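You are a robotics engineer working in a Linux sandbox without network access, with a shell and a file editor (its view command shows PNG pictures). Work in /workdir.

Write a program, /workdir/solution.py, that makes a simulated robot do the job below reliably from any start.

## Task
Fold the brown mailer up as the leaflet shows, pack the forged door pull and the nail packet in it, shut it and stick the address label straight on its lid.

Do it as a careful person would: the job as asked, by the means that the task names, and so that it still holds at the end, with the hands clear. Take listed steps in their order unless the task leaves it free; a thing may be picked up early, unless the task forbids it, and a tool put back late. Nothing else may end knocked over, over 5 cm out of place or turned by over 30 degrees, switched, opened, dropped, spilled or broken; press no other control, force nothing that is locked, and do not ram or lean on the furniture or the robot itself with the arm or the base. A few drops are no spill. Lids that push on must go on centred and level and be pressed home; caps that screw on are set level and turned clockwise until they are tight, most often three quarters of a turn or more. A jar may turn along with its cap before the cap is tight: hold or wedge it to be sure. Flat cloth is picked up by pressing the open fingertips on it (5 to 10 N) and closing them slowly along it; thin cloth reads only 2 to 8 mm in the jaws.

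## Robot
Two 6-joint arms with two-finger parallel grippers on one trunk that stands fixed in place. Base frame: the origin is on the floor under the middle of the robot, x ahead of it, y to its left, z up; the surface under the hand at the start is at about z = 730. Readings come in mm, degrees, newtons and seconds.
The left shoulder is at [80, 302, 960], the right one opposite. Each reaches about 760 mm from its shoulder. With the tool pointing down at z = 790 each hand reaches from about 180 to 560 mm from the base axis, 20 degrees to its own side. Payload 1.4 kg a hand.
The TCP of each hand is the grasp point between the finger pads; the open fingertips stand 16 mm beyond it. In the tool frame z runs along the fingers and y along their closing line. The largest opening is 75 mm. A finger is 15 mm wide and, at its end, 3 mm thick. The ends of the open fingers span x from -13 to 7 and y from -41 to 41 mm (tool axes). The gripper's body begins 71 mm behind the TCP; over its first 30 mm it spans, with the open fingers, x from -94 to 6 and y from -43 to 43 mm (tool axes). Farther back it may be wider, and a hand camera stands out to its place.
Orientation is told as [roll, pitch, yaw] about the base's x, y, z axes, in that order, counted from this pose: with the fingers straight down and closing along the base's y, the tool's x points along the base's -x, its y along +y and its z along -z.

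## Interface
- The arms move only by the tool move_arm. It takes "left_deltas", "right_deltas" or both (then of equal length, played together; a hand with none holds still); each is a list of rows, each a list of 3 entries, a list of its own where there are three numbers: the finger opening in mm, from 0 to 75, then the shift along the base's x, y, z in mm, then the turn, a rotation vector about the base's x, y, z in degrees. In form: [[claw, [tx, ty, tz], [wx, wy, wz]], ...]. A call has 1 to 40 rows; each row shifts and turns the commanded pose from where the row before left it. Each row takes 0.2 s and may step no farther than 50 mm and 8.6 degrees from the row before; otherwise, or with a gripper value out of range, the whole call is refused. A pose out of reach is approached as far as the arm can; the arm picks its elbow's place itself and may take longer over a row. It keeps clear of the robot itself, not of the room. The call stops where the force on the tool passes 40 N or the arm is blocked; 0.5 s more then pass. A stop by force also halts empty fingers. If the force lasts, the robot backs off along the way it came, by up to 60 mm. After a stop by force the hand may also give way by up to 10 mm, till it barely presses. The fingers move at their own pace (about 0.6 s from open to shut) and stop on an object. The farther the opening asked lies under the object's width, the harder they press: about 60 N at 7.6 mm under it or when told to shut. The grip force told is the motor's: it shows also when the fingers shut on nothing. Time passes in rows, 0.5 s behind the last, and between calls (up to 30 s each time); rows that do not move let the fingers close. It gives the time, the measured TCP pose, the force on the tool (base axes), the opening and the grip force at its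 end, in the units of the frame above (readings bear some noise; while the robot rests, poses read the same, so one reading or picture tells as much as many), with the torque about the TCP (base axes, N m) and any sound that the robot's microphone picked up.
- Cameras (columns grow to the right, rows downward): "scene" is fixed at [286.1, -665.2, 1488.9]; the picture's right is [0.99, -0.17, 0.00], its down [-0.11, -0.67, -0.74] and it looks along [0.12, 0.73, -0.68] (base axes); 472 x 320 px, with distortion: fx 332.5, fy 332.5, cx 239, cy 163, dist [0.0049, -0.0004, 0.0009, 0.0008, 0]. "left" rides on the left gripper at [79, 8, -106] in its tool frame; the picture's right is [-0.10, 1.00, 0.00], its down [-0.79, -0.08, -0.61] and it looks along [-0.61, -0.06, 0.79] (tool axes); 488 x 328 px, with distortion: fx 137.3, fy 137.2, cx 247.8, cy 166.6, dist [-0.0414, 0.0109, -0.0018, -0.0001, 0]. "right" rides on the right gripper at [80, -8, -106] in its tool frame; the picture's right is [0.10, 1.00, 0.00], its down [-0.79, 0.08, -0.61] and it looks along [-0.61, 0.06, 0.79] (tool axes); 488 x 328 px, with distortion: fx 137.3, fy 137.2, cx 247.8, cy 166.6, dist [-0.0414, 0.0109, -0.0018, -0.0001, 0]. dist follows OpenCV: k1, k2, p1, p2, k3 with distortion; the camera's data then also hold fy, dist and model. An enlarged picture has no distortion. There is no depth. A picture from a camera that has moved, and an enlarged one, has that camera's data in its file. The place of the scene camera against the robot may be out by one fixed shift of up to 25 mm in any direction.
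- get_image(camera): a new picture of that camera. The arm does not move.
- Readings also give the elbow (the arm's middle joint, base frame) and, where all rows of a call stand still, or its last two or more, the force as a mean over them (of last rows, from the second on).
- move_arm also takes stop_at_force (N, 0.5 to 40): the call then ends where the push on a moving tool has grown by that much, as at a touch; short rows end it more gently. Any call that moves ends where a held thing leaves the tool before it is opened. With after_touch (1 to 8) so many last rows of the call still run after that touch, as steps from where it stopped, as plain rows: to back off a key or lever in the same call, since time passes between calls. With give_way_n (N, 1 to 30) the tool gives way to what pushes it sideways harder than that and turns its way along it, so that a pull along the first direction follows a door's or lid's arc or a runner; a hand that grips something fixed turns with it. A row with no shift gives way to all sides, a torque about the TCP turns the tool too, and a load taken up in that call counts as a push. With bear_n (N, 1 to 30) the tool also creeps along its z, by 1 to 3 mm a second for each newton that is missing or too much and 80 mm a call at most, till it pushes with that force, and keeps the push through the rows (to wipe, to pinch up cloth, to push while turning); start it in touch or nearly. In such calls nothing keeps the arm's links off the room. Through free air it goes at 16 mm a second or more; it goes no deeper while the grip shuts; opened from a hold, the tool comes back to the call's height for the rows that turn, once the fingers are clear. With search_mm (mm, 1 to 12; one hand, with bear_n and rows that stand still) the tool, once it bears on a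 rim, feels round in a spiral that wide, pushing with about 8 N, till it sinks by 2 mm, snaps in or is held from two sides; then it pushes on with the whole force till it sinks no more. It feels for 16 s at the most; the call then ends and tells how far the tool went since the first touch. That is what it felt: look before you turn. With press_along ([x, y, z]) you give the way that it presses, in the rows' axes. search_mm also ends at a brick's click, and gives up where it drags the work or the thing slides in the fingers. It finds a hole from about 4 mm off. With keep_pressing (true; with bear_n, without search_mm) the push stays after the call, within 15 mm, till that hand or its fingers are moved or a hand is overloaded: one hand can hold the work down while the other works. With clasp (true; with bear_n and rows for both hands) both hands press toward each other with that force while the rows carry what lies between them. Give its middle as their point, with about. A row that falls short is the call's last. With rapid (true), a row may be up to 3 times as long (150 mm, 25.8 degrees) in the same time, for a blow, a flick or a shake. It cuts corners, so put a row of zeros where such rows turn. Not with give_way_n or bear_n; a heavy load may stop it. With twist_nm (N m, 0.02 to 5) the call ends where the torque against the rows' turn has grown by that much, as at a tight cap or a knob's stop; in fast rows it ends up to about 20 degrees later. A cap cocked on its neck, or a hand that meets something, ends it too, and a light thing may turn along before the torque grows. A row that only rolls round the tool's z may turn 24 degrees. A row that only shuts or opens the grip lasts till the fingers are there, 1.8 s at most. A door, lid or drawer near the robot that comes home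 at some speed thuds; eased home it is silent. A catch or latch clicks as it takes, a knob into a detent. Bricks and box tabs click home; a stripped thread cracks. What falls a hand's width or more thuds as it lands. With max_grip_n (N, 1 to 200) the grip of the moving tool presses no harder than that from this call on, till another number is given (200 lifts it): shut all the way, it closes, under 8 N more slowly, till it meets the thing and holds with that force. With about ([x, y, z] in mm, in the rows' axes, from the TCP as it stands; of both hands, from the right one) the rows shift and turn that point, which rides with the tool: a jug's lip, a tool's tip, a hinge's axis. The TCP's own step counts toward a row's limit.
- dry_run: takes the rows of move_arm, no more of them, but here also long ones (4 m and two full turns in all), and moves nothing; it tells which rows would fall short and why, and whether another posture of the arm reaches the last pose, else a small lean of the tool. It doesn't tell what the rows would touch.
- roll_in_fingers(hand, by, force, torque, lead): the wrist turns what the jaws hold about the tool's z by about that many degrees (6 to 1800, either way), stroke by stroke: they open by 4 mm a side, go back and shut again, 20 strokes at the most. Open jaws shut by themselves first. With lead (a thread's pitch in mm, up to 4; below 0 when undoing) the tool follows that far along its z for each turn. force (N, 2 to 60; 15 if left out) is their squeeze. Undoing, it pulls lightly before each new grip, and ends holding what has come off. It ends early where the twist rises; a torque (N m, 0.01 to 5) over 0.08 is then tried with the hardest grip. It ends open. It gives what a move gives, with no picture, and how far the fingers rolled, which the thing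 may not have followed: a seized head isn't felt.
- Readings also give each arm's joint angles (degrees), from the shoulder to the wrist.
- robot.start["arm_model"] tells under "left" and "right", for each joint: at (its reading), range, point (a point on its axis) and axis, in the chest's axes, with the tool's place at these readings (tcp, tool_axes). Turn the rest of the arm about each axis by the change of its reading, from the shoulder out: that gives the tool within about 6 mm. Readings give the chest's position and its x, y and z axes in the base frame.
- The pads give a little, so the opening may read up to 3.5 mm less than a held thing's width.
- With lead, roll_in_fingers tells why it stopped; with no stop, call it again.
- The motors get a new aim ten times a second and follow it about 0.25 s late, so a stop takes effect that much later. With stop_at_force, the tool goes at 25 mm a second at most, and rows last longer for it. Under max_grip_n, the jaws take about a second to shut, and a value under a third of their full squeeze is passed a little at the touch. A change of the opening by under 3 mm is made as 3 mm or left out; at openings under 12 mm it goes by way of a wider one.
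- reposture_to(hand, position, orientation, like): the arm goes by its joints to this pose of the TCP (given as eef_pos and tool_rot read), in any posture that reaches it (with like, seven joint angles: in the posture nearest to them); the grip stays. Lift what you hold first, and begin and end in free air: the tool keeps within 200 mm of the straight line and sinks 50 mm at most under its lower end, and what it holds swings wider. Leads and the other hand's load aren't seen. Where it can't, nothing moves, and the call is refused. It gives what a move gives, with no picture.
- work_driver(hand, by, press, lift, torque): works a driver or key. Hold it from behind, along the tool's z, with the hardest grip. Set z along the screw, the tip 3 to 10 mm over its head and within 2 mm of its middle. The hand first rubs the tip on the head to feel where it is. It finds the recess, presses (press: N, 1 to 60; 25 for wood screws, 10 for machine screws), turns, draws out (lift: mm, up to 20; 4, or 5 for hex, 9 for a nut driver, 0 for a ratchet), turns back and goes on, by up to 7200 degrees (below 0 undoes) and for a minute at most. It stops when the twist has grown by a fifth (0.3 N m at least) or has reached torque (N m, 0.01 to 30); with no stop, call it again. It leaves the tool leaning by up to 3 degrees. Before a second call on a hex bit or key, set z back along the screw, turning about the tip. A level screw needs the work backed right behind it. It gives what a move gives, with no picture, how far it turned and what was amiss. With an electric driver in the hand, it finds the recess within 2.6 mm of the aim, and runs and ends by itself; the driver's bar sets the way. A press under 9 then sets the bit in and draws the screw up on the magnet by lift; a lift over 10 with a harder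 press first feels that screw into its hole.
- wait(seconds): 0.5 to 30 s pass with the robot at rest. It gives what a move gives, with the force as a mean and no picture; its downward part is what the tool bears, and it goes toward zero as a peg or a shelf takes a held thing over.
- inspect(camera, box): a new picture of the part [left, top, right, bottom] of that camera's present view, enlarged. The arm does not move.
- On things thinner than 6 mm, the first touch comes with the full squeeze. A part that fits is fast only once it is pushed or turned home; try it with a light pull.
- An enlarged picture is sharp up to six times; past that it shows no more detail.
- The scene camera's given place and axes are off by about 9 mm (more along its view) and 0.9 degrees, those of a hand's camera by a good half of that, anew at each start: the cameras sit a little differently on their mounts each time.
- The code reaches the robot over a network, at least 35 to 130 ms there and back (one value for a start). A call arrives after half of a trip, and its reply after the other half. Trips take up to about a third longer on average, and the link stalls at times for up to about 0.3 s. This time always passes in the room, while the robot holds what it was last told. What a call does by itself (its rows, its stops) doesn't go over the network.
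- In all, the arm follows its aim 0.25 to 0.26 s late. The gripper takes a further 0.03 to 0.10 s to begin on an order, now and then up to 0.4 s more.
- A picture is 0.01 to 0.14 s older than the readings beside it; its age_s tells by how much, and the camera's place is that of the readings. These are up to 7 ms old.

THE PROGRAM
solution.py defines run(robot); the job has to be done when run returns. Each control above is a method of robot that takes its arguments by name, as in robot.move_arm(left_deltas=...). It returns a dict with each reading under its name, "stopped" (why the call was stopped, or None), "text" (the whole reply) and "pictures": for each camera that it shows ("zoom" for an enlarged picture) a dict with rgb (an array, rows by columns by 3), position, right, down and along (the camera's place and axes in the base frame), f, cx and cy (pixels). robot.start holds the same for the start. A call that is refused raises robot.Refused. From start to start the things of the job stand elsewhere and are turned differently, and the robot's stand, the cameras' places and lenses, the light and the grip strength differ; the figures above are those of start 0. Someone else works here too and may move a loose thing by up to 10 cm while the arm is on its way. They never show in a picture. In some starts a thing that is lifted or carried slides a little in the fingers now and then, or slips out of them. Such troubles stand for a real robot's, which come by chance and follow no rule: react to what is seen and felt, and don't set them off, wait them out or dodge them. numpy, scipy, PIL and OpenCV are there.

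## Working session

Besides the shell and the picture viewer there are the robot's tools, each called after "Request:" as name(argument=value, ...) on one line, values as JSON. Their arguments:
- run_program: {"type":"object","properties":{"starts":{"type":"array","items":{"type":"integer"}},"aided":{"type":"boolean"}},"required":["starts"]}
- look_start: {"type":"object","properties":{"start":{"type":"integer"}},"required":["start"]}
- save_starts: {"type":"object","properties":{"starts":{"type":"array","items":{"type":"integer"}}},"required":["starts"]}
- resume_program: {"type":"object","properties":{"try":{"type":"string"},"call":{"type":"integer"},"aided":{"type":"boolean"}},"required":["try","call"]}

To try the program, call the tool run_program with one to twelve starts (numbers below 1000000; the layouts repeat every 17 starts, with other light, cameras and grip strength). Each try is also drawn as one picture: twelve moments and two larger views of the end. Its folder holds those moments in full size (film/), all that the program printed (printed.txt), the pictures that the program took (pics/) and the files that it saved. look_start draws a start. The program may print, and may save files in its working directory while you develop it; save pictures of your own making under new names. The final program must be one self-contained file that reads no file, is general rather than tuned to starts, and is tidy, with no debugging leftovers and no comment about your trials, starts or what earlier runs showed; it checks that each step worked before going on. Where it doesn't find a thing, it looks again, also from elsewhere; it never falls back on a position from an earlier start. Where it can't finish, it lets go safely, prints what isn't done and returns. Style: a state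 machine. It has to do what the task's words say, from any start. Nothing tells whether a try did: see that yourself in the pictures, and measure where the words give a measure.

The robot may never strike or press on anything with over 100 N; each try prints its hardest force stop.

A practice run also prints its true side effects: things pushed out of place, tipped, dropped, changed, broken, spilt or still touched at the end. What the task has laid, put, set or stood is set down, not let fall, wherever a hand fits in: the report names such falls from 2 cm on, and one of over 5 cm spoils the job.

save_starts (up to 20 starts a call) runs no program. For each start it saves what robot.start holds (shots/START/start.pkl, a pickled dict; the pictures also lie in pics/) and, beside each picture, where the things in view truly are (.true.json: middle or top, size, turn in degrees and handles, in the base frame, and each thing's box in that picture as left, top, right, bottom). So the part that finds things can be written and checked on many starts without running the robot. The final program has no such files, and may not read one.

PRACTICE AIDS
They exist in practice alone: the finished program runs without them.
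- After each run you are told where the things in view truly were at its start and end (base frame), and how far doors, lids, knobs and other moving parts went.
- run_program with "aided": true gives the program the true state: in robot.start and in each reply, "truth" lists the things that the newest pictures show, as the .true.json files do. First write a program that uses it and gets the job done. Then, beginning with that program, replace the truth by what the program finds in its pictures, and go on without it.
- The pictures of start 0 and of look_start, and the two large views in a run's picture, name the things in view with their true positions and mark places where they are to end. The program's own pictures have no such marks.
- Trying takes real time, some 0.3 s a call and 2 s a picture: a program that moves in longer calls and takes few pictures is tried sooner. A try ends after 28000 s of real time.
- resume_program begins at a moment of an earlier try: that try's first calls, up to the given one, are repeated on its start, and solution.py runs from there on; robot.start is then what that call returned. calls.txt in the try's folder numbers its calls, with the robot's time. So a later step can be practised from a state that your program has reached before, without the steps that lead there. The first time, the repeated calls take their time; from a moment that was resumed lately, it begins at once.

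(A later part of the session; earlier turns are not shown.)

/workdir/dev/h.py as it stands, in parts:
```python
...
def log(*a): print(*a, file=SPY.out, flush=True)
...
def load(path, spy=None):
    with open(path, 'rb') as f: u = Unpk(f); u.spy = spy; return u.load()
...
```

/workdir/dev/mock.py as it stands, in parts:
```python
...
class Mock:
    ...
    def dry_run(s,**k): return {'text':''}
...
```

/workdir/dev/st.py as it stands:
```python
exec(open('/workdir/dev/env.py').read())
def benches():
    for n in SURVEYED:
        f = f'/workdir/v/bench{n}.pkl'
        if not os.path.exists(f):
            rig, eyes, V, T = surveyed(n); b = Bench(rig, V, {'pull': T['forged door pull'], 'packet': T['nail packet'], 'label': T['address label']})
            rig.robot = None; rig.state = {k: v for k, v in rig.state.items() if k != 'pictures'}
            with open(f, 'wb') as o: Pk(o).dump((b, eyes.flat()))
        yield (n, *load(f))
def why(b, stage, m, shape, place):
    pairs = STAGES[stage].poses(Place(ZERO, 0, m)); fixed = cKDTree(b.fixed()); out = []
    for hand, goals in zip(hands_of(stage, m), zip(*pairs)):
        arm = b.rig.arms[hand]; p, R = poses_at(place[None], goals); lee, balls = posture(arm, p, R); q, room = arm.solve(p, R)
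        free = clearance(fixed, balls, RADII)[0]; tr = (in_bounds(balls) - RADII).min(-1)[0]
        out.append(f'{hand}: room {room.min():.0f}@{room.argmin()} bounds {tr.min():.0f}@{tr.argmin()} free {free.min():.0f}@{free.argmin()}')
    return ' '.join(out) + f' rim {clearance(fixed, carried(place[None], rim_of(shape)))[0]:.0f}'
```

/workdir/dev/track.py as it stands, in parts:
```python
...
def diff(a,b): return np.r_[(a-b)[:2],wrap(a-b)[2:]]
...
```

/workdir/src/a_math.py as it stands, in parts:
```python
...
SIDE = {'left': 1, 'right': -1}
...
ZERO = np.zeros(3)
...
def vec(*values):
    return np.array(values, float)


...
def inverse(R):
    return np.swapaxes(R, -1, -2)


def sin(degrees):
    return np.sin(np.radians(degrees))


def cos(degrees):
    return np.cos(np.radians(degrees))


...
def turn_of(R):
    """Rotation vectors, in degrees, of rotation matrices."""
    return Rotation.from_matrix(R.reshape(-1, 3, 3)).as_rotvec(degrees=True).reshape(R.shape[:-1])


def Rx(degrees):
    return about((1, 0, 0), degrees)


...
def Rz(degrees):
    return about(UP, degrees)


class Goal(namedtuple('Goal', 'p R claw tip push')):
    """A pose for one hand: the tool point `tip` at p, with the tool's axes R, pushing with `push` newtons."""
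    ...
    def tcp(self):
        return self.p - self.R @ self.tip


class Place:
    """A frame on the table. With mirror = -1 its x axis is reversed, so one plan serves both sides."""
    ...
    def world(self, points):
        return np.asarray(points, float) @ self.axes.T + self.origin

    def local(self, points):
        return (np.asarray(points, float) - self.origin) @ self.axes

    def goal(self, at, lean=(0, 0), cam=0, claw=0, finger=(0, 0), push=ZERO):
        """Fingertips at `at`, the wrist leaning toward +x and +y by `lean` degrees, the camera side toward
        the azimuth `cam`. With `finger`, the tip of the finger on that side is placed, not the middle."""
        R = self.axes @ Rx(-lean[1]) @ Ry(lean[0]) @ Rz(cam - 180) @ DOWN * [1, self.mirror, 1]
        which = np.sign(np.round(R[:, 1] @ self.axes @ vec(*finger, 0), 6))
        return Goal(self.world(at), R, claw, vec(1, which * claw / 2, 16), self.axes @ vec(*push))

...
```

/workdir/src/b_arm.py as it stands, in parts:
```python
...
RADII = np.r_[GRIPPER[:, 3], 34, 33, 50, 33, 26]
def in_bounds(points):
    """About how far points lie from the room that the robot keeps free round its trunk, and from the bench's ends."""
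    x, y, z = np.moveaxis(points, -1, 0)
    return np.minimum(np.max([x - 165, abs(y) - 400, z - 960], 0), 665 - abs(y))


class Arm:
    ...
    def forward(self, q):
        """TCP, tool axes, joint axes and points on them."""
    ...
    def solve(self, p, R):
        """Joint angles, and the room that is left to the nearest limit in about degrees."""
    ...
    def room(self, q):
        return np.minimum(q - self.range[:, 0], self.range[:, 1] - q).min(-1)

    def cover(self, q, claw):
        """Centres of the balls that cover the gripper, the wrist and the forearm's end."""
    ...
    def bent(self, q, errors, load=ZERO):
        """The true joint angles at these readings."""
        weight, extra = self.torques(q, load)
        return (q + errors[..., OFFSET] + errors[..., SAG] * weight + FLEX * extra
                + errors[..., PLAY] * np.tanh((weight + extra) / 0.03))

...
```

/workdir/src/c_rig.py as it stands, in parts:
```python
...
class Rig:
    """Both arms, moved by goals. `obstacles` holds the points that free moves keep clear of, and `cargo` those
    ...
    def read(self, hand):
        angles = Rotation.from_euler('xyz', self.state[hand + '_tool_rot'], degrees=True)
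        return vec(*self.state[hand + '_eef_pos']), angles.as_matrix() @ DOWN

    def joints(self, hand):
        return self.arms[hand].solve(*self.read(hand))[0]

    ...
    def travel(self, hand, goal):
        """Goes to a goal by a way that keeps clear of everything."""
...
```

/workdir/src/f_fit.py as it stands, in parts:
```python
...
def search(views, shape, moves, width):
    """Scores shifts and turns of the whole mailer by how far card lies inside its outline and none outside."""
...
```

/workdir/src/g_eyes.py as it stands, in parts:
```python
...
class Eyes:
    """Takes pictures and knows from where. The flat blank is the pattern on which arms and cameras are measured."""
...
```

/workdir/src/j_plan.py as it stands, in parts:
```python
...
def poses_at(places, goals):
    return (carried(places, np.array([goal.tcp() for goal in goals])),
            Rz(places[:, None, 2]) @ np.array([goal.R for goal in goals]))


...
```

```bash
cd /workdir; export OMP_NUM_THREADS=1; sed -n 1,135p src/b_arm.py | cut -c1-140
```

```text
# ---------------------------------------------------------------- arms

JOINTS = [0, 1, 3, 4, 5, 6]
JOINT_STIFFNESS = vec(250, 300, 300, 30, 25, 9)     # of the motors, N m per radian
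LAG = vec(0.07, 0.25, 0.2, 0.45, 0.55, 0.5)         # by which friction makes each joint trail, degrees
MOST_DROOP = 2.5                                    # a joint that rests farther off has been given another aim
FLEX = vec(0.05, 0.05, 0.15, 0.35, 0.35, 0.35)      # behind the encoders, degrees per N m
# An arm's errors: joint offsets, sag under its weight, play, and the shift and turn of its root and its camera.
OFFSET, SAG, PLAY, ROOT, MOUNT = (slice(first, first + 6) for first in range(0, 30, 6))
USUAL_ERRORS = np.r_[0, -1, 0.5, 0.2, -0.3, -0.3, 0, 0.08, 0.12, 0.36, 0.11, 0.1, 0, 0, 0, 0.08, 0.06, 0.7,
                     9, 0, -1, 0, -0.1, 0, np.zeros(6)]
ERROR_SPREAD = np.r_[0.9, 0.9, 0.9, 2.2, 2.2, 2.2, 0.01, 0.05, 0.1, 0.15, 0.15, 0.2, 0.01, 0.01, 0.01, 0.1, 0.1, 0.4,
                     7, 6, 3, 0.15, 0.15, 0.4, 5, 5, 5, 0.5, 0.5, 0.5]
# Balls that cover the gripper: centre in the tool frame, radius, and the side to which they open.
GRIPPER = vec(*[(*ball, side) for side in (1, -1) for ball in (
    (1, 0, 12, 5), (-5, 0, -6, 12), (-15, 0, -28, 20), (-30, 0, -52, 24), (-70, 0, -56, 18))],
    *[(x, y, -84, 15, 0) for x in (-8, -44, -80) for y in (29, -29)],
    (-43, 0, -115, 32, 0), (35, 0, -125, 10, 0), (86, 0, -122, 19, 0))
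RADII = np.r_[GRIPPER[:, 3], 34, 33, 50, 33, 26]


def in_bounds(points):
    """About how far points lie from the room that the robot keeps free round its trunk, and from the bench's ends."""
    x, y, z = np.moveaxis(points, -1, 0)
    return np.minimum(np.max([x - 165, abs(y) - 400, z - 960], 0), 665 - abs(y))


class Arm:
    """Kinematics of one arm, and the map between its readings and where it truly is. All of it takes batches."""

    def __init__(self, start, hand):
        model = start['arm_model'][hand]
        chest, origin = np.array(start['chest axes']).T, np.array(start['chest position'])
        self.q0 = np.array(model['at'])[JOINTS]
        self.range = np.array(model['range'])[JOINTS]
        self.points = np.array(model['point'])[JOINTS] @ chest.T + origin
        self.axes = unit(np.array(model['axis'])[JOINTS] @ chest.T)
        self.p0 = chest @ model['tcp'] + origin
        self.R0 = turn(turn_of(chest @ np.array(model['tool_axes']).T))
        P, A = self.points, self.axes
        wrist = P[4] + A[4] * ((P[5] - P[4]) @ A[4])
        self.shoulder = P[0]
        self.lengths = norm((P[1] - P[0])[:2]), norm(P[2] - P[1]), norm(P[3] - P[2]), norm(wrist - P[3])
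        self.wrist = self.R0.T @ (wrist - self.p0)
        self.zero = np.zeros(6)
        self.zero = self.q0 - self.solve(self.p0, self.R0)[0]
        self.errors = USUAL_ERRORS.copy()

    def forward(self, q):
        """TCP, tool axes, joint axes and points on them."""
        R, t, axes, points = np.broadcast_to(np.eye(3), (*q.shape[:-1], 3, 3)), ZERO, [], []
        for k, (axis, point) in enumerate(zip(self.axes, self.points)):
            axes.append(R @ axis)
            points.append(R @ point + t)
            R = R @ about(axis, q[..., k] - self.q0[k])
            t = points[-1] - R @ point
        return R @ self.p0 + t, R @ self.R0, np.stack(axes, -2), np.stack(points, -2)

    def solve(self, p, R):
        """Joint angles, and the room that is left to the nearest limit in about degrees."""
        r0, l1, l2, l3 = self.lengths
        sense = np.sign(self.axes[0, 2])
        wrist = p + R @ self.wrist
        out = unit((wrist - self.shoulder) * [1, 1, 0])
        z = R[..., 2]
        side = np.arcsin(np.clip(dot(z, np.cross(UP, out)), -1, 1))
        pitch = np.arctan2(dot(z, out), z[..., 2]) % (2 * np.pi)
        s, c = np.sin(pitch)[..., None], np.cos(pitch)[..., None]
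        across = s * UP - c * out
        reach = wrist - l3 * (s * out + c * UP) - vec(*self.shoulder[:2], self.points[1, 2]) - r0 * out
        length = np.minimum(norm(reach), l1 + l2 - 1e-6)
        bend = np.arccos(np.clip((length ** 2 - l1 ** 2 - l2 ** 2) / (2 * l1 * l2), -1, 1))
        lift = np.arctan2(dot(reach, out), reach[..., 2]) - np.arcsin(np.minimum(l2 * np.sin(bend) / length, 1))
        roll = np.arctan2(dot(R[..., 1], across), -dot(R[..., 0], across))
        q = self.zero + np.degrees(np.stack([sense * np.radians(azimuth(out)), lift, bend, pitch - lift - bend,
                                             -sense * side, sense * roll], -1))
        return q, np.minimum(self.room(q), 0.7 * (l1 + l2 - norm(reach)))

    def room(self, q):
        return np.minimum(q - self.range[:, 0], self.range[:, 1] - q).min(-1)

    def cover(self, q, claw):
        """Centres of the balls that cover the gripper, the wrist and the forearm's end."""
        p, R, _, P = self.forward(q)
        wrist, knuckle = p + R @ self.wrist, P[..., 3, :]
        back = unit(P[..., 2, :] - knuckle)
        links = [wrist, wrist + 70 * unit(P[..., 4, :] - wrist), *[knuckle + k * back for k in (-9, 70, 130)]]
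        gripper = GRIPPER[:, :3] + GRIPPER[:, 4:] * vec(0, claw / 2, 0)
        return np.concatenate([p[..., None, :] + gripper @ inverse(R), np.stack(links, -2)], -2)

    def torques(self, q, load=ZERO):
        """Joint torques from the arm's weight and from a load at the TCP."""
        p, R, A, P = self.forward(q)
        masses = [(1, 1.3, P[..., 1:3, :].mean(-2)), (2, 1.0, P[..., 2:4, :].mean(-2)), (3, 0.45, P[..., 4, :]),
                  (4, 0.4, P[..., 5, :]), (5, 0.6, p + R @ vec(-43, 0, -90))]
        weight = sum(dot(A, np.cross(centre[..., None, :] - P, -9.81e-3 * mass * UP)) * (np.arange(6) <= link)
                     for link, mass, centre in masses)
        return weight, dot(A, np.cross(p[..., None, :] - P, load / 1000))

    def bent(self, q, errors, load=ZERO):
        """The true joint angles at these readings."""
        weight, extra = self.torques(q, load)
        return (q + errors[..., OFFSET] + errors[..., SAG] * weight + FLEX * extra
                + errors[..., PLAY] * np.tanh((weight + extra) / 0.03))

    def truly(self, q, errors, load=ZERO):
        """Where the tool truly is at these readings."""
        p, R = self.forward(self.bent(q, errors, load))[:2]
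        swing, middle = turn(errors[..., ROOT][..., 3:]), vec(380, 0, TABLE)
        return apply(swing, p - middle) + middle + errors[..., ROOT][..., :3], swing @ R

    def aimed(self, goal):
        """The pose that is read when the tool truly is at a goal."""
        p, R = goal.tcp(), goal.R
        for _ in range(4):
            q, room = self.solve(p, R)
            if room < -15:
                raise Trouble('a pose is out of reach')
            got, axes = self.truly(q, self.errors)
            p, R = p + goal.tcp() - got, goal.R @ axes.T @ R
        return p, R

    def reading(self, goal):
        """The joint angles to aim at for a goal. A hand that would come too near the trunk leans away about its tip."""
        p, R = self.aimed(goal)
        balls = self.cover(self.solve(p, R)[0], goal.claw)
        lack = np.where(balls[:, 0] < 230, 4 + RADII - in_bounds(balls), 0)
        if lack.max() > 0:
            away = np.cross(balls[lack.argmax()] - goal.p, (1, 0, 0))
            p, R = self.aimed(goal._replace(R=about(unit(away), min(12, np.degrees(lack.max() / norm(away)))) @ goal.R))
        q = self.solve(p, R)[0]
        _, _, A, P = self.forward(q)
        return q + np.degrees(dot(A, np.cross(p + R @ goal.tip - P, goal.push / 1000)) / JOINT_STIFFNESS)
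```

```bash
cd /workdir; export OMP_NUM_THREADS=1; cat > dev/lr.py <<'E'
exec(open('/workdir/dev/st.py').read())
FING=np.array([(x,y,z) for z,xs,t in ((16,(-5,7),2),(8,(-12,7),3.5),(0,(-18,7),5),(-10,(-27,7),7),(-18,(-34,7),9.5),(-25,(-40,7),12),(-32,(-47,7),14),(-39,(-55,7),17),(-50,(-75,7),22),(-62,(-93,7),30)) for x in np.linspace(*xs,9) for y in (11,11+t,-11,-11-t)])
def pg(L,turn,slope,roll,out,z,x=29,y=-12):
    R = L.axes @ Rz(turn) @ Rx(-90 - slope) @ Rz(roll) * [1, L.mirror, 1]
    return Goal(L.world((x + out * sin(turn), y - out * cos(turn), z)), R, 26, vec(1, 0, 16), ZERO)
for n,b,flat in benches():
    if n not in [int(a) for a in sys.argv[1:]]: continue
    label=b.places['label']; print(n,label.xy.round(),round(label.yaw), b.rig.arms['left'].range.round().tolist() if n==3 else '')
    for hand,arm in b.rig.arms.items():
      for mir in (-SIDE[hand],SIDE[hand]):
        L=Place(label.xy,label.yaw,mir)
        for roll in (180,0):
          for slope in (12,22,32):
            out=[]
            for t in range(-15,136,10):
                goals=[pg(L,t,slope,roll,*s) for s in ((28,75),(0,75),(8,100))]
                p,R=poses_at(ZERO[None],goals); q,room=arm.solve(p,R); read=2*q-arm.bent(q,arm.errors); balls=arm.cover(read,26)
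                jr=np.minimum(read-arm.range[:,0],arm.range[:,1]-read)[0].min(0); tr=(in_bounds(balls)-RADII).min()
                g=goals[1]; w=L.local(g.tcp()+FING@g.R.T); d=np.max([abs(w[:,0])-60,1-w[:,1],w[:,2]-75],0).min()
                if jr.min()>-8 and tr>-25 and room.min()>-8: out.append(f"{t}:J{jr.argmin()}{jr.min():+.0f}/b{min(tr,30):.0f}/f{d:.0f}")
            if out: print(' ',hand[0],'near' if mir==-SIDE[hand] else 'far',roll,'s',slope,*out)
E
python3 dev/lr.py 3 12
```

```text
3 [ 297. -395.] -69 [[-148.0, 173.0], [-88.0, 118.0], [2.0, 175.0], [-88.0, 88.0], [2.0, 178.0], [-118.0, 118.0]]
  l near 180 s 12 95:J5+29/b-23/f-8 105:J5+32/b3/f-10 115:J5+35/b30/f-12 125:J1+25/b30/f-16
  l near 180 s 22 95:J5+30/b-20/f-8 105:J5+36/b4/f-9 115:J1+40/b30/f-9 125:J2+12/b30/f-9
  l near 180 s 32 95:J5+32/b-17/f-5 105:J5+38/b5/f-5 115:J2+32/b30/f-5
  l near 0 s 12 105:J5+26/b-19/f-0 115:J5+22/b2/f-5 125:J5+18/b25/f-9 135:J5+12/b30/f-12
  l near 0 s 22 105:J5+24/b-13/f-1 115:J5+18/b2/f-5 125:J5+11/b22/f-7 135:J5+2/b30/f-7
  l near 0 s 32 105:J5+22/b-8/f-1 115:J5+14/b12/f-2 125:J5+5/b21/f-5 135:J5-6/b30/f-5
  r near 180 s 12 5:J4+9/b-3/f11
  r near 180 s 22 5:J4+18/b-5/f10 15:J4+20/b-11/f10
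  r near 180 s 32 5:J4+28/b-10/f9 15:J4+29/b-8/f9 25:J4+31/b-22/f9
  r near 0 s 12 25:J5+2/b-0/f11
  r near 0 s 22 35:J5-5/b-15/f10
  r far 180 s 12 105:J3+17/b-3/f-10 115:J3+8/b24/f-12 125:J3-0/b30/f-16
  r far 180 s 22 105:J4+27/b-1/f-9 115:J3+22/b25/f-9 125:J3+13/b30/f-9 135:J3+5/b30/f-9
  r far 180 s 32 95:J4+32/b-21/f-5 105:J4+34/b2/f-5 115:J3+33/b26/f-5 125:J3+24/b30/f-6 135:J3+16/b30/f-6
  r far 0 s 12 95:J5+1/b-18/f4 105:J5+9/b3/f-0 115:J5+14/b23/f-5 125:J3+10/b30/f-9 135:J3+3/b30/f-12
  r far 0 s 22 115:J5+1/b24/f-5 125:J5+7/b30/f-7 135:J3+11/b30/f-7
  r far 0 s 32 125:J5-4/b30/f-5 135:J5+2/b30/f-5
12 [ 291. -330.] -73 
  l near 180 s 12 95:J3+26/b-22/f-8 105:J3+31/b4/f-10 115:J5+39/b30/f-12 125:J4+35/b30/f-16 135:J4+25/b30/f-24
  l near 180 s 22 95:J5+35/b-21/f-8 105:J5+40/b5/f-9 115:J5+46/b29/f-9 125:J4+39/b30/f-9 135:J4+31/b30/f-9
  l near 180 s 32 95:J5+37/b-18/f-5 105:J5+44/b5/f-5 115:J5+52/b28/f-5 125:J4+45/b30/f-6 135:J2+10/b30/f-6
  l near 0 s 12 105:J5+23/b-16/f-0 115:J5+19/b7/f-5 125:J5+14/b28/f-9 135:J5+6/b30/f-12
  l near 0 s 22 105:J5+19/b-13/f-1 115:J5+13/b12/f-5 125:J5+5/b24/f-7 135:J5-7/b30/f-7
  l near 0 s 32 105:J5+17/b-9/f-1 115:J5+8/b12/f-2 125:J5-2/b30/f-5
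  r near 180 s 12 35:J3+14/b-1/f11 45:J3+4/b-13/f10 55:J3-4/b-18/f8
  r near 180 s 22 35:J4+24/b-6/f10 45:J3+18/b5/f10 55:J3+9/b-1/f8 65:J3+1/b1/f4 75:J3-6/b9/f-0
  r near 180 s 32 35:J4+32/b-14/f9 45:J3+30/b9/f9 55:J3+21/b23/f8 65:J3+12/b24/f4 75:J3+5/b30/f-0 85:J3-1/b30/f-4 95:J3-6/b30/f-5
  r near 0 s 12 35:J5+4/b-17/f11 45:J5+10/b-3/f10 55:J3+6/b2/f9 65:J3-1/b-12/f9
  r near 0 s 22 45:J5-4/b-1/f10 55:J5+2/b10/f10 65:J5+7/b2/f9 75:J3+2/b-5/f8 85:J3-4/b-6/f7
  r near 0 s 32 65:J5-2/b23/f9 75:J5+4/b16/f9 85:J3+4/b14/f8 95:J3-0/b19/f4 105:J3-5/b30/f-1
  r far 180 s 12 105:J3-0/b-3/f-10 115:J3-7/b23/f-12
  r far 180 s 22 105:J3+12/b-2/f-9 115:J3+5/b23/f-9 125:J3-1/b30/f-9 135:J3-7/b30/f-9
  r far 180 s 32 95:J3+31/b-24/f-5 105:J3+22/b-0/f-5 115:J3+15/b23/f-5 125:J3+9/b30/f-6 135:J3+4/b30/f-6
  r far 0 s 12 95:J5+15/b-16/f4 105:J3+9/b4/f-0 115:J3+3/b22/f-5 125:J3-3/b30/f-9
  r far 0 s 22 95:J5+3/b-15/f4 105:J5+8/b5/f-1 115:J3+11/b22/f-5 125:J3+5/b30/f-7 135:J3-0/b30/f-7
  r far 0 s 32 105:J5-2/b7/f-1 115:J5+3/b21/f-2 125:J5+8/b30/f-5 135:J3+8/b30/f-5
```

```bash
cd /workdir; sed -n 1,226p src/c_rig.py | cut -c1-135; cat b; sed -n 1,38p dev/h.py | cut -c1-220
```

```text
# ---------------------------------------------------------------- moving

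OPEN = 8    # jaws that are told to stay this far apart hold nothing, so they lose nothing when card springs out of them


class Rig:
    """Both arms, moved by goals. `obstacles` holds the points that free moves keep clear of, and `cargo` those
    of what a hand carries, in its tool's frame."""

    def __init__(self, robot):
        self.robot, self.state = robot, robot.start
        self.arms = {h: Arm(robot.start, h) for h in HANDS}
        self.command, self.aim, self.slack, self.droop = {}, {}, {}, dict.fromkeys(HANDS, np.zeros(6))
        for hand in HANDS:
            self.relax(hand)
        self.claw = {h: float(np.clip(round(self.width(h)), 0, 75)) for h in HANDS}
        self.goal = {h: Goal(*self.pose(h), self.claw[h], ZERO, ZERO) for h in HANDS}
        self.obstacles = cKDTree([ZERO])
        self.cargo = dict.fromkeys(HANDS, NOTHING)
        self.bias = {h: ZERO for h in HANDS}
        self.clicks = 0

    def read(self, hand):
        angles = Rotation.from_euler('xyz', self.state[hand + '_tool_rot'], degrees=True)
        return vec(*self.state[hand + '_eef_pos']), angles.as_matrix() @ DOWN

    def joints(self, hand):
        return self.arms[hand].solve(*self.read(hand))[0]

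    def pose(self, hand, load=ZERO):
        arm = self.arms[hand]
        return arm.truly(self.joints(hand), arm.errors, load)

    def tip(self, hand):
        p, R = self.pose(hand)
        return p + R @ self.goal[hand].tip

    def force(self, hand):
        return vec(*self.state[hand + '_wrist_force'])

    def width(self, hand):
        return self.state[hand + '_gripper_width']

    def balls(self, hand):
        arm = self.arms[hand]
        return arm.cover(arm.bent(self.joints(hand), arm.errors), self.width(hand))

    def call(self, control, **arguments):
        """Gives the reason if the call has been cut short."""
        self.state = getattr(self.robot, control)(**arguments)
        self.clicks += 'click' in self.state.get('heard', '')
        return self.state['stopped'] or next((key for key in self.state if 'out of reach' in key), None)

    def relax(self, hand):
        """Goes on from where the arm is, as the robot does after a stop."""
        self.command[hand], self.aim[hand], self.slack[hand] = self.read(hand), self.joints(hand), np.zeros(6)

    def lead(self, hand, q):
        """The pose to command so that the joints come to rest at these angles, in spite of friction and droop."""
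        self.slack[hand] = np.clip(self.slack[hand] + (q - self.aim[hand]) / LAG, -1, 1)
        self.aim[hand] = q
        return self.arms[hand].forward(q + LAG * self.slack[hand] - self.droop[hand])[:2]

    def play(self, paths, speed, spin, **options):
        """Plays a list of (joint angles, opening) for each hand named."""
        paths = {h: [(*self.lead(h, q), claw) for q, claw in path] for h, path in paths.items()}
        now, rows, poses = dict(self.command), {h: [] for h in paths}, {h: [] for h in paths}
        for i in range(max(map(len, paths.values()))):
            ends = {h: path[min(i, len(path) - 1)] for h, path in paths.items()}
            steps = {h: (p - now[h][0], turn_of(R @ now[h][1].T)) for h, (p, R, _) in ends.items()}
            count = int(max(max(norm(d) / speed, norm(w) / spin) for d, w in steps.values())) + 1
            for h, (d, w) in steps.items():
                rows[h] += [[float(ends[h][2]), (d / count).tolist(), (w / count).tolist()]] * count
                poses[h] += [(now[h][0] + d * t, turn(w * t) @ now[h][1]) for t in np.arange(1, count + 1) / count]
                now[h] = ends[h][:2]
        for first in range(0, len(next(iter(rows.values()))), 40):
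            part = slice(first, first + 40)
            stop = self.call('move_arm', **{h + '_deltas': rows[h][part] for h in paths}, **options)
            for h in paths:
                self.command[h], self.claw[h] = poses[h][part][-1], rows[h][part][-1][0]
            if stop:
                for h in paths:
                    self.relax(h)
                raise Trouble(stop)

    def move(self, paths, speed=30, spin=7, **options):
        """Plays a list of goals for each hand named; speed and spin are mm and degrees a row."""
        readings = {h: [(self.arms[h].reading(g), g.claw) for g in path] for h, path in paths.items()}
        self.goal.update({h: path[-1] for h, path in paths.items()})
        try:
            self.play(readings, speed, spin, **options)
        except Trouble as stop:
            if 'held thing' not in stop.args[0] or min(path[-1].claw for path in paths.values()) < OPEN:
                raise
            rest = {h: path[np.argmin([abs(q - self.joints(h)).sum() for q, _ in path]):] for h, path in readings.items()}
            self.play(rest, speed, spin, **options)

    def go(self, hand, *goals, **options):
        self.move({hand: list(goals)}, **options)

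    def gaps(self, hand, q, claw):
        """What is left beyond the margins to the joints' limits, the things, the table, the trunk and the other arm."""
        arm, other = self.arms[hand], OTHER[hand]
        read, true = arm.cover(q, claw), arm.cover(arm.bent(q, arm.errors), claw)
        near = np.minimum(norm(true[:, :, None] - self.balls(other)),
                          norm(read[:, :, None] - self.arms[other].cover(self.joints(other), self.width(other))))
        gaps = [self.obstacles.query(true, distance_upper_bound=120)[0].clip(0, 120) - 20, true[..., 2] - TABLE - 20,
                in_bounds(read) - 12, norm((read - arm.shoulder)[..., :2]) - 70,
                (near - RADII).min(-1) - 15]
        p, R = arm.truly(q, arm.errors)
        cargo = p[:, None] + np.r_[[ZERO], self.cargo[hand]] @ inverse(R)
        load = np.minimum(self.obstacles.query(cargo, distance_upper_bound=120)[0], cargo[..., 2] - TABLE).min(-1)
        return np.stack([arm.room(q) - 6, load - 15, *[(gap - RADII).min(-1) for gap in gaps]], -1)

    def route(self, hand, start, end, claw, caution):
        """Joint angles between which straight moves are free. Margins are let off near a tight start or end."""
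        ends = np.stack([start, end])
        margins = vec(0, 0, 0, 0, 0, 0, caution)
        least = self.gaps(hand, ends, claw) - margins - 1.5

        def clear(q):
            away = norm(q[:, None] - ends)[..., None]
            return (self.gaps(hand, q, claw) - margins >= np.minimum(0, (least + 0.4 * away).min(1))).all(-1)

        def free(a, b):
            return all(clear(np.linspace(a, b, int(abs(b - a).max() / step) + 2)).all() for step in (12, 1.5))

        if free(start, end):
            return [start, end]
        chance = np.random.default_rng(0)
        for spread in (1, 2):
            along = chance.uniform(-0.3, 1.3, (500, 1)).clip(0, 1)
            vias = start + along * (end - start) + spread * chance.random((500, 1)) * chance.normal(0, 20, (500, 6))
            vias = vias[clear(vias)]
            reached = [], []
            for via in vias[np.argsort(norm(vias - start) + norm(vias - end))]:
                first, last = free(start, via), free(via, end)
                if first and last:
                    return [start, via, end]
                if first or last:
                    for other in sorted(reached[int(first)], key=lambda q: norm(q - via))[:2]:
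                        if free(via, other):
                            return [start, via, other, end] if first else [start, other, via, end]
                    reached[int(last)].append(via)
        raise NoWay(f'no free way for the {hand} hand')

    def rows_between(self, hand, corners):
        """Joint angles along straight moves between these, about a row apart."""
        path = []
        for a, b in zip(corners, corners[1:]):
            q = np.linspace(a, b, 120)
            p, R = self.arms[hand].forward(q)[:2]
            rows = np.maximum(norm(np.diff(p, axis=0)) / 40, norm(turn_of(R[1:] @ inverse(R[:-1]))) / 7).cumsum()
            marks = np.searchsorted(rows, np.linspace(0, rows[-1], int(rows[-1]) + 2)[1:] - 1e-9) + 1
            path += [q[k] for k in [*marks, marks[-1]]]
        return path

    def allowed(self, hand, path, claw):
        """Whether the robot would let an arm go through these joint angles, past the other."""
        p, R = self.arms[hand].forward(np.array(path[::-1 - len(path) // 40][::-1]))[:2]
        p, R = np.r_[[self.command[hand][0]], p], np.r_[[self.command[hand][1]], R]
        rows = [[float(claw), d.tolist(), w.tolist()] for d, w in zip(np.diff(p, axis=0), turn_of(R[1:] @ inverse(R[:-1])))]
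        try:
            return 'other arm' not in self.robot.dry_run(**{hand + '_deltas': rows})['text']
        except self.robot.Refused:
            return True

    def travel(self, hand, goal):
        """Goes to a goal by a way that keeps clear of everything."""
        arm = self.arms[hand]
        end = arm.reading(goal)
        if arm.room(end) < 0:
            raise Trouble(f'a pose is out of the {hand} hand\'s reach')
        claw = max(goal.claw, self.width(hand))
        if self.gaps(hand, end[None], claw)[0, -1] < -30:
            raise NoWay(f'the {OTHER[hand]} arm is in the way')
        for caution in (0, 20, 45):
            path = self.rows_between(hand, self.route(hand, self.joints(hand), end, claw, caution))
            if self.gaps(hand, np.array(path), claw)[:, -1].min() > 45 or self.allowed(hand, path, goal.claw):
                break
            log('guard', hand, caution)
        else:
            raise NoWay(f'the {OTHER[hand]} arm is in the way')
        self.goal[hand] = goal
        self.play({hand: [(q, goal.claw) for q in path + path[-1:] * 2]}, 49, 8.5)
        self.droop[hand] = self.droop[hand] + self.joints(hand) - end
        if abs(self.droop[hand]).max() > MOST_DROOP:
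            self.droop[hand] = np.zeros(6)
            self.command[hand] = arm.forward(self.joints(hand) + LAG * self.slack[hand])[:2]

    def follow(self, hand, path, speed=6, limit=18, every=2, again=0, pause=0, onward=False):
        """Plays a path against a load: after every few goals, the aim is moved by what the tip still lacks.
        A path that goes onward from the last one keeps what that had gathered."""
        bias = self.bias[hand] if onward else ZERO
        for first in [*range(0, len(path), every), *[len(path)] * again]:
            part = path[first:first + every] or path[-1:]
            self.go(hand, *[goal.shifted(bias) for goal in part], speed=speed)
            if pause:
                self.wait(pause)
            self.bias[hand] = bias
            bias = bias + 0.75 * (part[-1].p - self.tip(hand))
            bias = bias * min(1, limit / max(norm(bias), 1e-6))

    def press(self, goals, force):
        """Sets hands down at their goals till they bear on what is there with about this force."""
        self.move({h: [goal.shifted(9 * UP)] for h, goal in goals.items()}, speed=15)
        free, push = {h: np.clip(self.force(h)[2], -3, 4) for h in goals}, dict.fromkeys(goals, 0.4 * force)
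        while max(push.values()) < force + 36:
            self.move({h: [goal._replace(push=-push[h] * UP)] for h, goal in goals.items()}, speed=4)
            lack = {h: force + free[h] - self.force(h)[2] for h in goals}
            if max(lack.values()) < 2.5:
                return
            push = {h: push[h] + 0.75 * lack[h] for h in goals}
        raise Trouble('no surface under the fingers')

    def grip(self, hand, claw):
        self.goal[hand] = self.goal[hand]._replace(claw=claw)
        self.claw[hand] = claw
        if self.call('move_arm', **{hand + '_deltas': [[float(claw), [0, 0, 0], [0, 0, 0]]] * 2}):
            self.relax(hand)
        return self.width(hand)

    def wait(self, seconds):
        self.call('wait', seconds=seconds)
#!/bin/bash
# ./b [RUN CALL] ; env STOP=state, TRUTH=0/1 (act on the true mailer shape), JOB=files of the job (default src/[x-z]*.py)
cd /workdir; cat src/[a-w]*.py > solution.py; J0=$(wc -l < solution.py); cat ${JOB:-src/[xy]*.py} >> solution.py; J1=$(wc -l < solution.py); cat dev/h.py >> solution.py
if [ -n "$1" ]; then echo "RESUME=('$1',$2)" >> solution.py; else echo "RESUME=None" >> solution.py; fi
echo "RES='$RES'; GOTO='$GOTO'; STOP='$STOP'; TRUTH=${TRUTH:-0}; SNAP=(${SNAP}); TRIES=${TRIES:-99}; JOB0=$J0; JOB1=$((J1+1))" >> solution.py; python3 dev/lint.py solution.py; python3 -c "import ast;ast.parse(open('solution.py').read())"


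# ================= dev harness (not part of the final program) =================
import pickle, traceback, os, time
HOOK = True; RIG = []; JOBS = []
np.set_printoptions(precision=1, suppress=True, linewidth=200)
class Pk(pickle.Pickler):
    def persistent_id(s, o):
        if isinstance(o, Spy): return '@'
        if isinstance(o, type) and globals().get(o.__name__) is o: return o.__name__
class Unpk(pickle.Unpickler):
    spy = None
    def persistent_load(s, k): return s.spy if k == '@' else globals()[k]
def short(name): return name.replace('brown mailer ', '')
class Spy:
    def __init__(s, robot):
        s.r = robot; s.start = robot.start; s.Refused = robot.Refused; s.n = 0; s.truth = {}; s.log = []; s.looks = []; s.moves = []; s.truth0 = None; s.last = robot.start; s.tag = ''; s.note(robot.start); s.out = open('
    def note(s, r):
        for t in r.get('truth', []): s.truth[short(t['name'])] = t
        if s.tag in ('', 'survey'): s.truth0 = s.truth.get('brown mailer')
    def __getattr__(s, name):
        f = getattr(s.r, name)
        def call(**k):
            s.n += 1; cmd = dict(RIG[0].command) if RIG else None; r = f(**k)
            if name == 'move_arm': s.moves.append(dict(n=s.n, cmd=cmd, k=k, tag=s.tag, r={a: b for a, b in r.items() if a not in ('pictures', 'truth', 'text')}))
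            if r.get('pictures'):
                s.note(r); s.log.append(dict(n=s.n, tag=s.tag, cam=k.get('camera'), pic=list(r['pictures'].values())[0], truth=r.get('truth'), all=dict(s.truth), state={a: b for a, b in s.last.items() if a not in ('pictu
            elif 'left_wrist_force' in r:
                s.last = r; fr = [f for f in traceback.extract_stack() if f.filename == traceback.extract_stack()[-1].filename and JOB0 < f.lineno < JOB1]
                print(s.n, f"{r['t']:.0f}s", name, '/'.join(f'{f.name}:{f.lineno - JOB0}' for f in fr[-2:]), *[f"{h[0]}F{np.round(r[h + '_wrist_force']).astype(int)} g{r[h + '_gripper_width']}" for h in HANDS], r.get('he
                if SNAP and any(f.name == SNAP[0] and SNAP[1] <= f.lineno - JOB0 <= SNAP[2] for f in fr): snap()
            return r
        return call
def log(*a): print(*a, file=SPY.out, flush=True)
def snap():
    job = JOBS[0]; P = job.place(); old = {k: t.get('now') for k, t in SPY.truth.items()}
    for c in SNAP[3:]: job.eyes.take(c, P.world(grid((-150, 150), (-70, 100), (0, 120))))
    t = SPY.truth['brown mailer']; log(f'#{SPY.n}', np.array(t['centre'][:2]), t['yaw'], *[f'{k}:{t["now"]:.0f}' for k, t in SPY.truth.items() if t.get('now') is not None and abs(t['now'] - (old.get(k) or 0)) > 1.5], 'ti
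```

```bash
cd /workdir; sed -n 53,90p dev/h.py | cut -c1-260; ls dev/x_* 
```

```text
    SPY.looks.append(dict(n=SPY.n, where='/'.join(f'{f.name}:{f.lineno - JOB0}' for f in fr[1:-1]), before=self.shape.copy(), guess=guess.copy(), expected=moved, locked=set(self.locked), slide=slide, true=true.copy(), got=fit.shape.copy(), share=fit.share(), t
    miss[[AT[n] for n in self.locked]] = 0; bad = abs(miss) > np.r_[7, 7, 3, np.full(len(miss) - 3, 18)]
    log(f'#{SPY.n}', fr[-2].name, brief(true), f'ERR {miss[:3]} {fit.share():.2f}', *[f'{n}:{miss[AT[n]]:.0f}' for n in NAMES[1:] if abs(miss[AT[n]]) > 6 and n not in self.locked], 'BAD' * int(bad.any()))
    if TRUTH: fit.shape = np.where(bad | (TRUTH == 1), true, fit.shape); fit.found = fit.expected
    return fit
if HOOK: Tracker.estimate = estimate
def save(job, state):
    for c, v in job.eyes.lenses.items():
        v = job.eyes.lenses[c] = copy(v)
        for k, a in list(vars(v).items()):
            if isinstance(a, np.ndarray) and a.size > 20000: setattr(v, k, np.zeros(a.shape, np.uint8) if k == 'light' else None)
    with open(f'ck_{SPY.n}.pkl', 'wb') as f: Pk(f).dump(dict(job=job, state=state, n=SPY.n, truth=SPY.truth, start={k: v for k, v in SPY.start.items() if k != 'truth'}))
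    log(f'== {state} @{SPY.n} cpu {time.process_time() - T0:.0f}')
def load(path, spy=None):
    with open(path, 'rb') as f: u = Unpk(f); u.spy = spy; return u.load()
def run(robot):
    global SPY, T0
    SPY = spy = Spy(robot); T0 = time.process_time(); w0 = time.time(); state = None
    try:
        global RESUME
        if RES:
            pos = lambda s: np.r_[s['left_eef_pos'], s['right_eef_pos']]
            RESUME = min([(r.split(':')[0], int(r.split(':')[1])) for r in RES.split()], key=lambda r: norm(pos(load(f'/workdir/runs/{r[0]}/ck_{r[1]}.pkl', spy)['job'].rig.state) - pos(robot.start)) + abs(load(f'/workdir/runs/{r[0]}/ck_{r[1]}.pkl', spy)['job']
        if RESUME:
            ck = load(f'/workdir/runs/{RESUME[0]}/ck_{RESUME[1]}.pkl', spy); job, state = ck['job'], ck['state']
            spy.n, spy.truth, spy.start = ck['n'], ck['truth'], ck['start']; spy.tag = state; spy.truth0 = ck['truth']['brown mailer']; spy.last = job.rig.state
            if not hasattr(job.eyes, 'lenses'): job.eyes.lenses = {}; [job.eyes.take(c) for c in (*HANDS, 'scene')]
            if not hasattr(job.tracker, 'locked') and job.tracker: job.tracker.locked = set()
            if not hasattr(job, 'unsure'): job.unsure = False
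            if not hasattr(job.eyes, 'cameras'): job.eyes.cameras = CAMERAS
            state = GOTO or state
            for f in os.listdir(f'/workdir/runs/{RESUME[0]}'):
                if f.startswith('ck_') and int(f[3:-4]) <= spy.n: open(f, 'wb').write(open(f'/workdir/runs/{RESUME[0]}/{f}', 'rb').read())
        else:
            job = Job(spy); state = job.FIRST
        RIG.append(job.rig); JOBS.append(job)
        while state and state not in (STOP, 'done', 'give_up') and job.attempt < TRIES:
            save(job, state); spy.tag = state; state = job.step(state)
dev/x_job.py
dev/x_job_ok.py
dev/x_job_old1.py
dev/x_job_old2.py
dev/x_survey.py
```

```bash
cd /workdir; cat > dev/x_guard.py <<'E'
class Job:
    FIRST = 'probe'
    def __init__(self, robot):
        self.rig = Rig(robot); self.eyes = Eyes(self.rig); self.attempt = 0; self.tracker = None; self.bench=None
    def step(self, state):
        rig = self.rig; arm = rig.arms['right']; out=[]
        rig.travel('left', Place(ZERO, 0).goal((340, 520, 230), (-10, 15), 120, 75))
        def pose(x, y, z, az, slope, roll):
            return Goal(vec(x, y, z), Rz(az - 90) @ Rx(-90 - slope) @ Rz(roll), 26, vec(1, 0, 16), ZERO)
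        rig.travel('right', pose(450, -380, 950, 40, 40, 180))
        for y, az, slope, roll in [(-400,25,12,180),(-400,35,12,180),(-400,50,12,180),(-400,35,22,180),(-400,50,22,180),(-350,50,12,180),(-350,65,12,180),(-350,65,22,180),(-350,50,22,180),(-450,20,12,180),(-480,20,12,180),(-400,45,12,0),(-350,70,12,0),(-300,20,12,180),(-350,30,12,180)]:
            try:
                goals = [pose(x, y, 805, az, slope, roll) for x in range(420, 230, -7)]
                qs = [arm.solve(g.tcp(), g.R)[0] for g in goals]
                path = list(np.linspace(rig.joints('right'), qs[0], 9)[1:]) + qs
                p, R = arm.forward(np.array(path))[:2]
                p, R = np.r_[[rig.command['right'][0]], p], np.r_[[rig.command['right'][1]], R]
                rows = [[26., d.tolist(), w.tolist()] for d, w in zip(np.diff(p, axis=0), turn_of(R[1:] @ inverse(R[:-1])))]
                r = rig.robot.dry_run(right_deltas=rows)
                out.append((y, az, slope, roll, np.array(path), r['text']))
                log(y, az, slope, roll, r['text'][:400].replace('\n', ' | '))
            except Exception as e:
                log(y, az, 'EXC', repr(e)[:200])
        pickle.dump(out, open('guard.pkl', 'wb'))
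        return 'done'
E
JOB=dev/x_guard.py ./b
```

```text
undefined T0 in save
undefined T0 in run
```

Request:
run_program(starts=[3], aided=true)

```text
start 3: the program ran to its end; ended at 9 s after 17 calls; force stops 0; side effects: none; picture: runs/096_start3/film.png
truly, at the start (base frame, mm): brown mailer middle [288.0, 43.0, 731.0], turned -64.0 degrees; forged door pull middle [370.0, 337.0, 744.0], turned -66.0 degrees; brown mailer inside top [291.0, 45.0, 733.0], turned -64.0 degrees; nail packet middle [246.0, 305.0, 739.0], turned -113.0 degrees; address label middle [319.0, -396.0, 805.0], turned -69.0 degrees; brown mailer right front ear middle [265.0, -88.0, 731.0], turned to -0.0 degrees (shut 90.0, open 0.0); brown mailer right outer wall middle [338.0, -59.0, 731.0], turned to -0.0 degrees (shut 90.0, open 0.0); brown mailer right wall top middle [350.0, -85.0, 731.0], turned to 0.0 degrees (shut 90.0, open 0.0); brown mailer front wall middle [216.0, 9.0, 731.0], turned to 0.0 degrees (shut 90.0, open 0.0); brown mailer right inner wall middle [362.0, -111.0, 731.0], turned to 0.0 degrees (shut 90.0, open 0.0); brown mailer right back ear middle [405.0, -20.0, 731.0], turned to 0.0 degrees (shut 90.0, open 0.0); brown mailer back wall middle [359.0, 78.0, 731.0], turned to -0.0 degrees (shut 90.0, open 0.0); brown mailer left front ear middle [170.0, 107.0, 731.0], turned to -0.0 degrees (shut 90.0, open 0.0); brown mailer left outer wall middle [238.0, 146.0, 731.0], turned to -0.0 degrees (shut 90.0, open 0.0); brown mailer left back ear middle [311.0, 175.0, 731.0], turned to 0.0 degrees (shut 90.0, open 0.0); brown mailer left lid wing middle [389.0, 198.0, 731.0], turned to 0.0 degrees (shut 90.0, open 0.0)
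truly, at the end (base frame, mm): brown mailer middle [288.0, 43.0, 731.0], turned -64.0 degrees; forged door pull middle [370.0, 337.0, 744.0], turned -66.0 degrees; brown mailer inside top [291.0, 45.0, 733.0], turned -64.0 degrees; nail packet middle [246.0, 305.0, 739.0], turned -113.0 degrees; address label middle [319.0, -396.0, 805.0], turned -69.0 degrees; label feeder middle [376.0, -374.0, 767.0], turned -69.0 degrees; brown mailer right inner wall middle [362.0, -111.0, 731.0], turned to 0.0 degrees (shut 90.0, open 0.0); brown mailer right wall top middle [350.0, -85.0, 731.0], turned to 0.0 degrees (shut 90.0, open 0.0); brown mailer right outer wall middle [338.0, -59.0, 731.0], turned to -0.0 degrees (shut 90.0, open 0.0); brown mailer right front ear middle [265.0, -88.0, 731.0], turned to -0.0 degrees (shut 90.0, open 0.0); brown mailer left lid wing middle [389.0, 198.0, 731.0], turned to 0.0 degrees (shut 90.0, open 0.0); brown mailer right back ear middle [405.0, -20.0, 731.0], turned to 0.0 degrees (shut 90.0, open 0.0); brown mailer left inner wall middle [213.0, 197.0, 731.0], turned to 0.0 degrees (shut 90.0, open 0.0); brown mailer left back ear middle [311.0, 175.0, 731.0], turned to 0.0 degrees (shut 90.0, open 0.0); brown mailer left wall top middle [225.0, 172.0, 731.0], turned to 0.0 degrees (shut 90.0, open 0.0)
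truly, parts that move: brown mailer right front ear turns from 90 (shut) to 0 (open) degrees: -0 at the start, -0 to -0 on the way, -0 at the end; brown mailer right outer wall turns from 90 (shut) to 0 (open) degrees: -0 at the start, -0 to -0 on the way, -0 at the end; brown mailer right wall top turns from 90 (shut) to 0 (open) degrees: 0 at the start, 0 to 0 on the way, 0 at the end; brown mailer front wall turns from 90 (shut) to 0 (open) degrees: 0 at the start, 0 to 0 on the way, 0 at the end; brown mailer right inner wall turns from 90 (shut) to 0 (open) degrees: 0 at the start, 0 to 0 on the way, 0 at the end; brown mailer right back ear turns from 90 (shut) to 0 (open) degrees: 0 at the start, 0 to 0 on the way, 0 at the end; brown mailer back wall turns from 90 (shut) to 0 (open) degrees: -0 at the start, -0 to -0 on the way, -0 at the end; brown mailer left front ear turns from 90 (shut) to 0 (open) degrees: -0 at the start, -0 to -0 on the way, -0 at the end
done @17 cpu 1 wall 11
```

```bash
cd /workdir; cut -c1-330 runs/096_start3/trace.txt | tail -17
```

```text
2 8s move_arm step:10 lF[-3 -4 -2] g75.0 rF[-1  1 -1] g25.8  
-400 25 12 180 right hand would fall short: row 22, 23, 24, 25, 26, 27, 28, 29, 30, 31, 32, 33, 34, 35, 36 (row 22: the arm would meet the robot's body; short by 7.0 mm and 0.0 degrees; no clear posture reaches the last pose from here; it does with the tool turned by [6.0, 3.0, 29.0] degrees about the base axes)
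-400 35 12 180 right hand would fall short: row 22, 23, 24, 25, 26, 27, 28, 29, 30, 31, 32, 33, 34, 35, 36 (row 22: the arm would meet the robot's body; short by 7.0 mm and 0.0 degrees; no clear posture reaches the last pose from here; it does with the tool turned by [-9.0, 20.0, 21.0] degrees about the base axes)
-400 50 12 180 every row is in reach
-400 35 22 180 right hand would fall short: row 22, 23, 24, 25, 26, 27, 28, 29, 30, 31, 32, 33, 34, 35, 36 (row 22: the arm would meet the robot's body; short by 4.0 mm and 0.0 degrees; no clear posture reaches the last pose from here; it does with the tool turned by [-17.0, 25.0, 0.0] degrees about the base axes)
-400 50 22 180 right hand would fall short: row 24, 25, 26, 27, 28, 29, 30, 31, 32, 33, 34, 35, 36 (row 24: the arm would meet the robot's body; short by 7.0 mm and 0.0 degrees; no clear posture reaches the last pose from here; it does with the tool turned by [-6.0, 10.0, 10.0] degrees about the base axes)
-350 50 12 180 right hand would fall short: row 23, 24, 25, 26, 27, 28, 29, 30, 31, 32, 33, 34, 35, 36 (row 23: the arm would meet the robot's body; short by 7.0 mm and 0.0 degrees; no clear posture reaches the last pose from here; it does with the tool turned by [4.0, 5.0, 29.0] degrees about the base axes)
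-350 65 12 180 right hand would fall short: row 25, 26, 27, 28, 29, 30, 31, 32, 33, 34, 35, 36 (row 25: the arm would meet the robot's body; short by 5.0 mm and 0.0 degrees; no clear posture reaches the last pose from here; it does with the tool turned by [-9.0, 6.0, 10.0] degrees about the base axes)
-350 65 22 180 right hand would fall short: row 26, 27, 28, 29, 30, 31, 32, 33, 34, 35, 36 (row 26: the arm would meet the robot's body; short by 7.0 mm and 0.0 degrees; no clear posture reaches the last pose from here; it does with the tool turned by [-8.0, 8.0, 10.0] degrees about the base axes)
-350 50 22 180 right hand would fall short: row 23, 24, 25, 26, 27, 28, 29, 30, 31, 32, 33, 34, 35, 36 (row 23: the arm would meet the robot's body; short by 6.0 mm and 0.0 degrees; no clear posture reaches the last pose from here; it does with the tool turned by [-23.0, 19.0, 0.0] degrees about the base axes)
-450 20 12 180 right hand would fall short: row 22, 23, 24, 25, 26, 27, 28, 29, 30, 31, 32, 33, 34, 35, 36 (row 22: the arm would meet the robot's body; short by 7.0 mm and 0.0 degrees; no clear posture reaches the last pose from here; it does with the tool turned by [3.0, 1.0, 15.0] degrees about the base axes)
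-480 20 12 180 right hand would fall short: row 23, 24, 25, 26, 27, 28, 29, 30, 31, 32, 33, 34, 35, 36 (row 23: the arm would meet the robot's body; short by 5.0 mm and 0.0 degrees; no clear posture reaches the last pose from here; it does with the tool turned by [-2.0, 11.0, 10.0] degrees about the base axes)
-400 45 12 0 right hand would fall short: row 6, 7, 8, 9, 10, 11, 12, 13, 14, 15, 16, 17, 18, 19, 20, 21, 22, 23, 24, 25, 26, 27, 28, 29, 30, 31, 32, 33, 34, 35, 36 (row 6: joint 6 at its end (1 is at the shoulder); short by 3.0 mm and 4.0 degrees; no clear posture reaches the last pose from here)
-350 70 12 0 right hand would fall short: row 8, 9, 28, 29, 30, 31, 32, 33, 34, 35, 36 (row 8: joint 6 at its end (1 is at the shoulder); short by 5.0 mm and 4.0 degrees; no clear posture reaches the last pose from here)
-300 20 12 180 right hand would fall short: row 8, 9, 10, 11, 12, 13, 14, 15, 16, 17, 18, 19, 20, 21, 22, 23, 24, 25, 26, 27, 28, 29, 30, 31, 32, 33, 34, 35, 36 (row 8: joint 4 at its end (1 is at the shoulder); short by 30.0 mm and 5.0 degrees; no clear posture reaches the last pose from here)
-350 30 12 180 right hand would fall short: row 22, 23, 24, 25, 26, 27, 28, 29, 30, 31, 32, 33, 34, 35, 36 (row 22: the arm would meet the robot's body; short by 7.0 mm and 0.0 degrees; no clear posture reaches the last pose from here)
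== done @17 cpu 1
```

```bash
cd /workdir; export OMP_NUM_THREADS=1; cat > dev/g3.py <<'E'
exec(open('/workdir/dev/st.py').read())
import re
b=[b for n,b,f in benches() if n==3][0]; arm=b.rig.arms['right']
for y,az,slope,roll,path,text in pickle.load(open('/workdir/runs/096_start3/guard.pkl','rb')):
    m=re.search(r"row (\d+): the arm would meet the robot's body; short by ([\d.]+)",text)
    balls=arm.cover(path,26); d=in_bounds(balls)-RADII
    if m: k=int(m[1])-1; s=float(m[2])
    else: k=len(path)-1; s=0
    j=d[k].argmin(); P=arm.forward(path[k])[3]
    print(y,az,slope,roll,'hit' if m else 'free',k,'ball',j,(balls[k,j]+[s,0,0]).round(),'r',RADII[j],'d',round(d[k,j]+s), 'xmin',(balls[k,:,0]+s-RADII).min().round(),(balls[k,:,0]-RADII).argmin(),'elbow',P[2].round())
E
python3 dev/g3.py
```

```text
-400 25 12 180 hit 21 ball 18 [ 178. -380.  834.] r 19.0 d -6 xmin 129.0 21 elbow [ 156. -465. 1161.]
-400 35 12 180 hit 21 ball 18 [ 177. -408.  834.] r 19.0 d -4 xmin 158.0 18 elbow [ 168. -474. 1148.]
-400 50 12 180 free 35 ball 21 [ 174. -634.  863.] r 50.0 d -19 xmin 60.0 18 elbow [ 139. -531. 1100.]
-400 35 22 180 hit 21 ball 18 [ 179. -404.  857.] r 19.0 d -5 xmin 160.0 18 elbow [ 157. -445. 1174.]
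-400 50 22 180 hit 23 ball 21 [ 274. -595.  928.] r 50.0 d 27 xmin 156.0 18 elbow [ 181. -473. 1142.]
-350 50 12 180 hit 22 ball 18 [ 177. -399.  834.] r 19.0 d -7 xmin 158.0 18 elbow [ 203. -470. 1129.]
-350 65 12 180 hit 24 ball 18 [ 179. -436.  834.] r 19.0 d 22 xmin 160.0 18 elbow [ 228. -481. 1094.]
-350 65 22 180 hit 25 ball 18 [ 177. -430.  857.] r 19.0 d 18 xmin 158.0 18 elbow [ 208. -456. 1137.]
-350 50 22 180 hit 22 ball 18 [ 181. -393.  857.] r 19.0 d -3 xmin 162.0 18 elbow [ 184. -438. 1166.]
-450 20 12 180 hit 21 ball 18 [ 180. -416.  834.] r 19.0 d 4 xmin 123.0 21 elbow [ 142. -477. 1158.]
-480 20 12 180 hit 22 ball 20 [ 200. -648.  850.] r 33.0 d -11 xmin 123.0 21 elbow [ 133. -489. 1151.]
-400 45 12 0 free 35 ball 9 [ 133. -398.  833.] r 18.0 d -20 xmin 28.0 21 elbow [  76. -532. 1116.]
-350 70 12 0 free 35 ball 9 [ 141. -389.  833.] r 18.0 d -29 xmin 94.0 19 elbow [ 135. -525. 1110.]
-300 20 12 180 free 35 ball 18 [  75. -266.  834.] r 19.0 d -109 xmin 37.0 21 elbow [  97. -503. 1147.]
-350 30 12 180 hit 21 ball 18 [ 177. -344.  834.] r 19.0 d -7 xmin 130.0 21 elbow [ 179. -454. 1158.]
```

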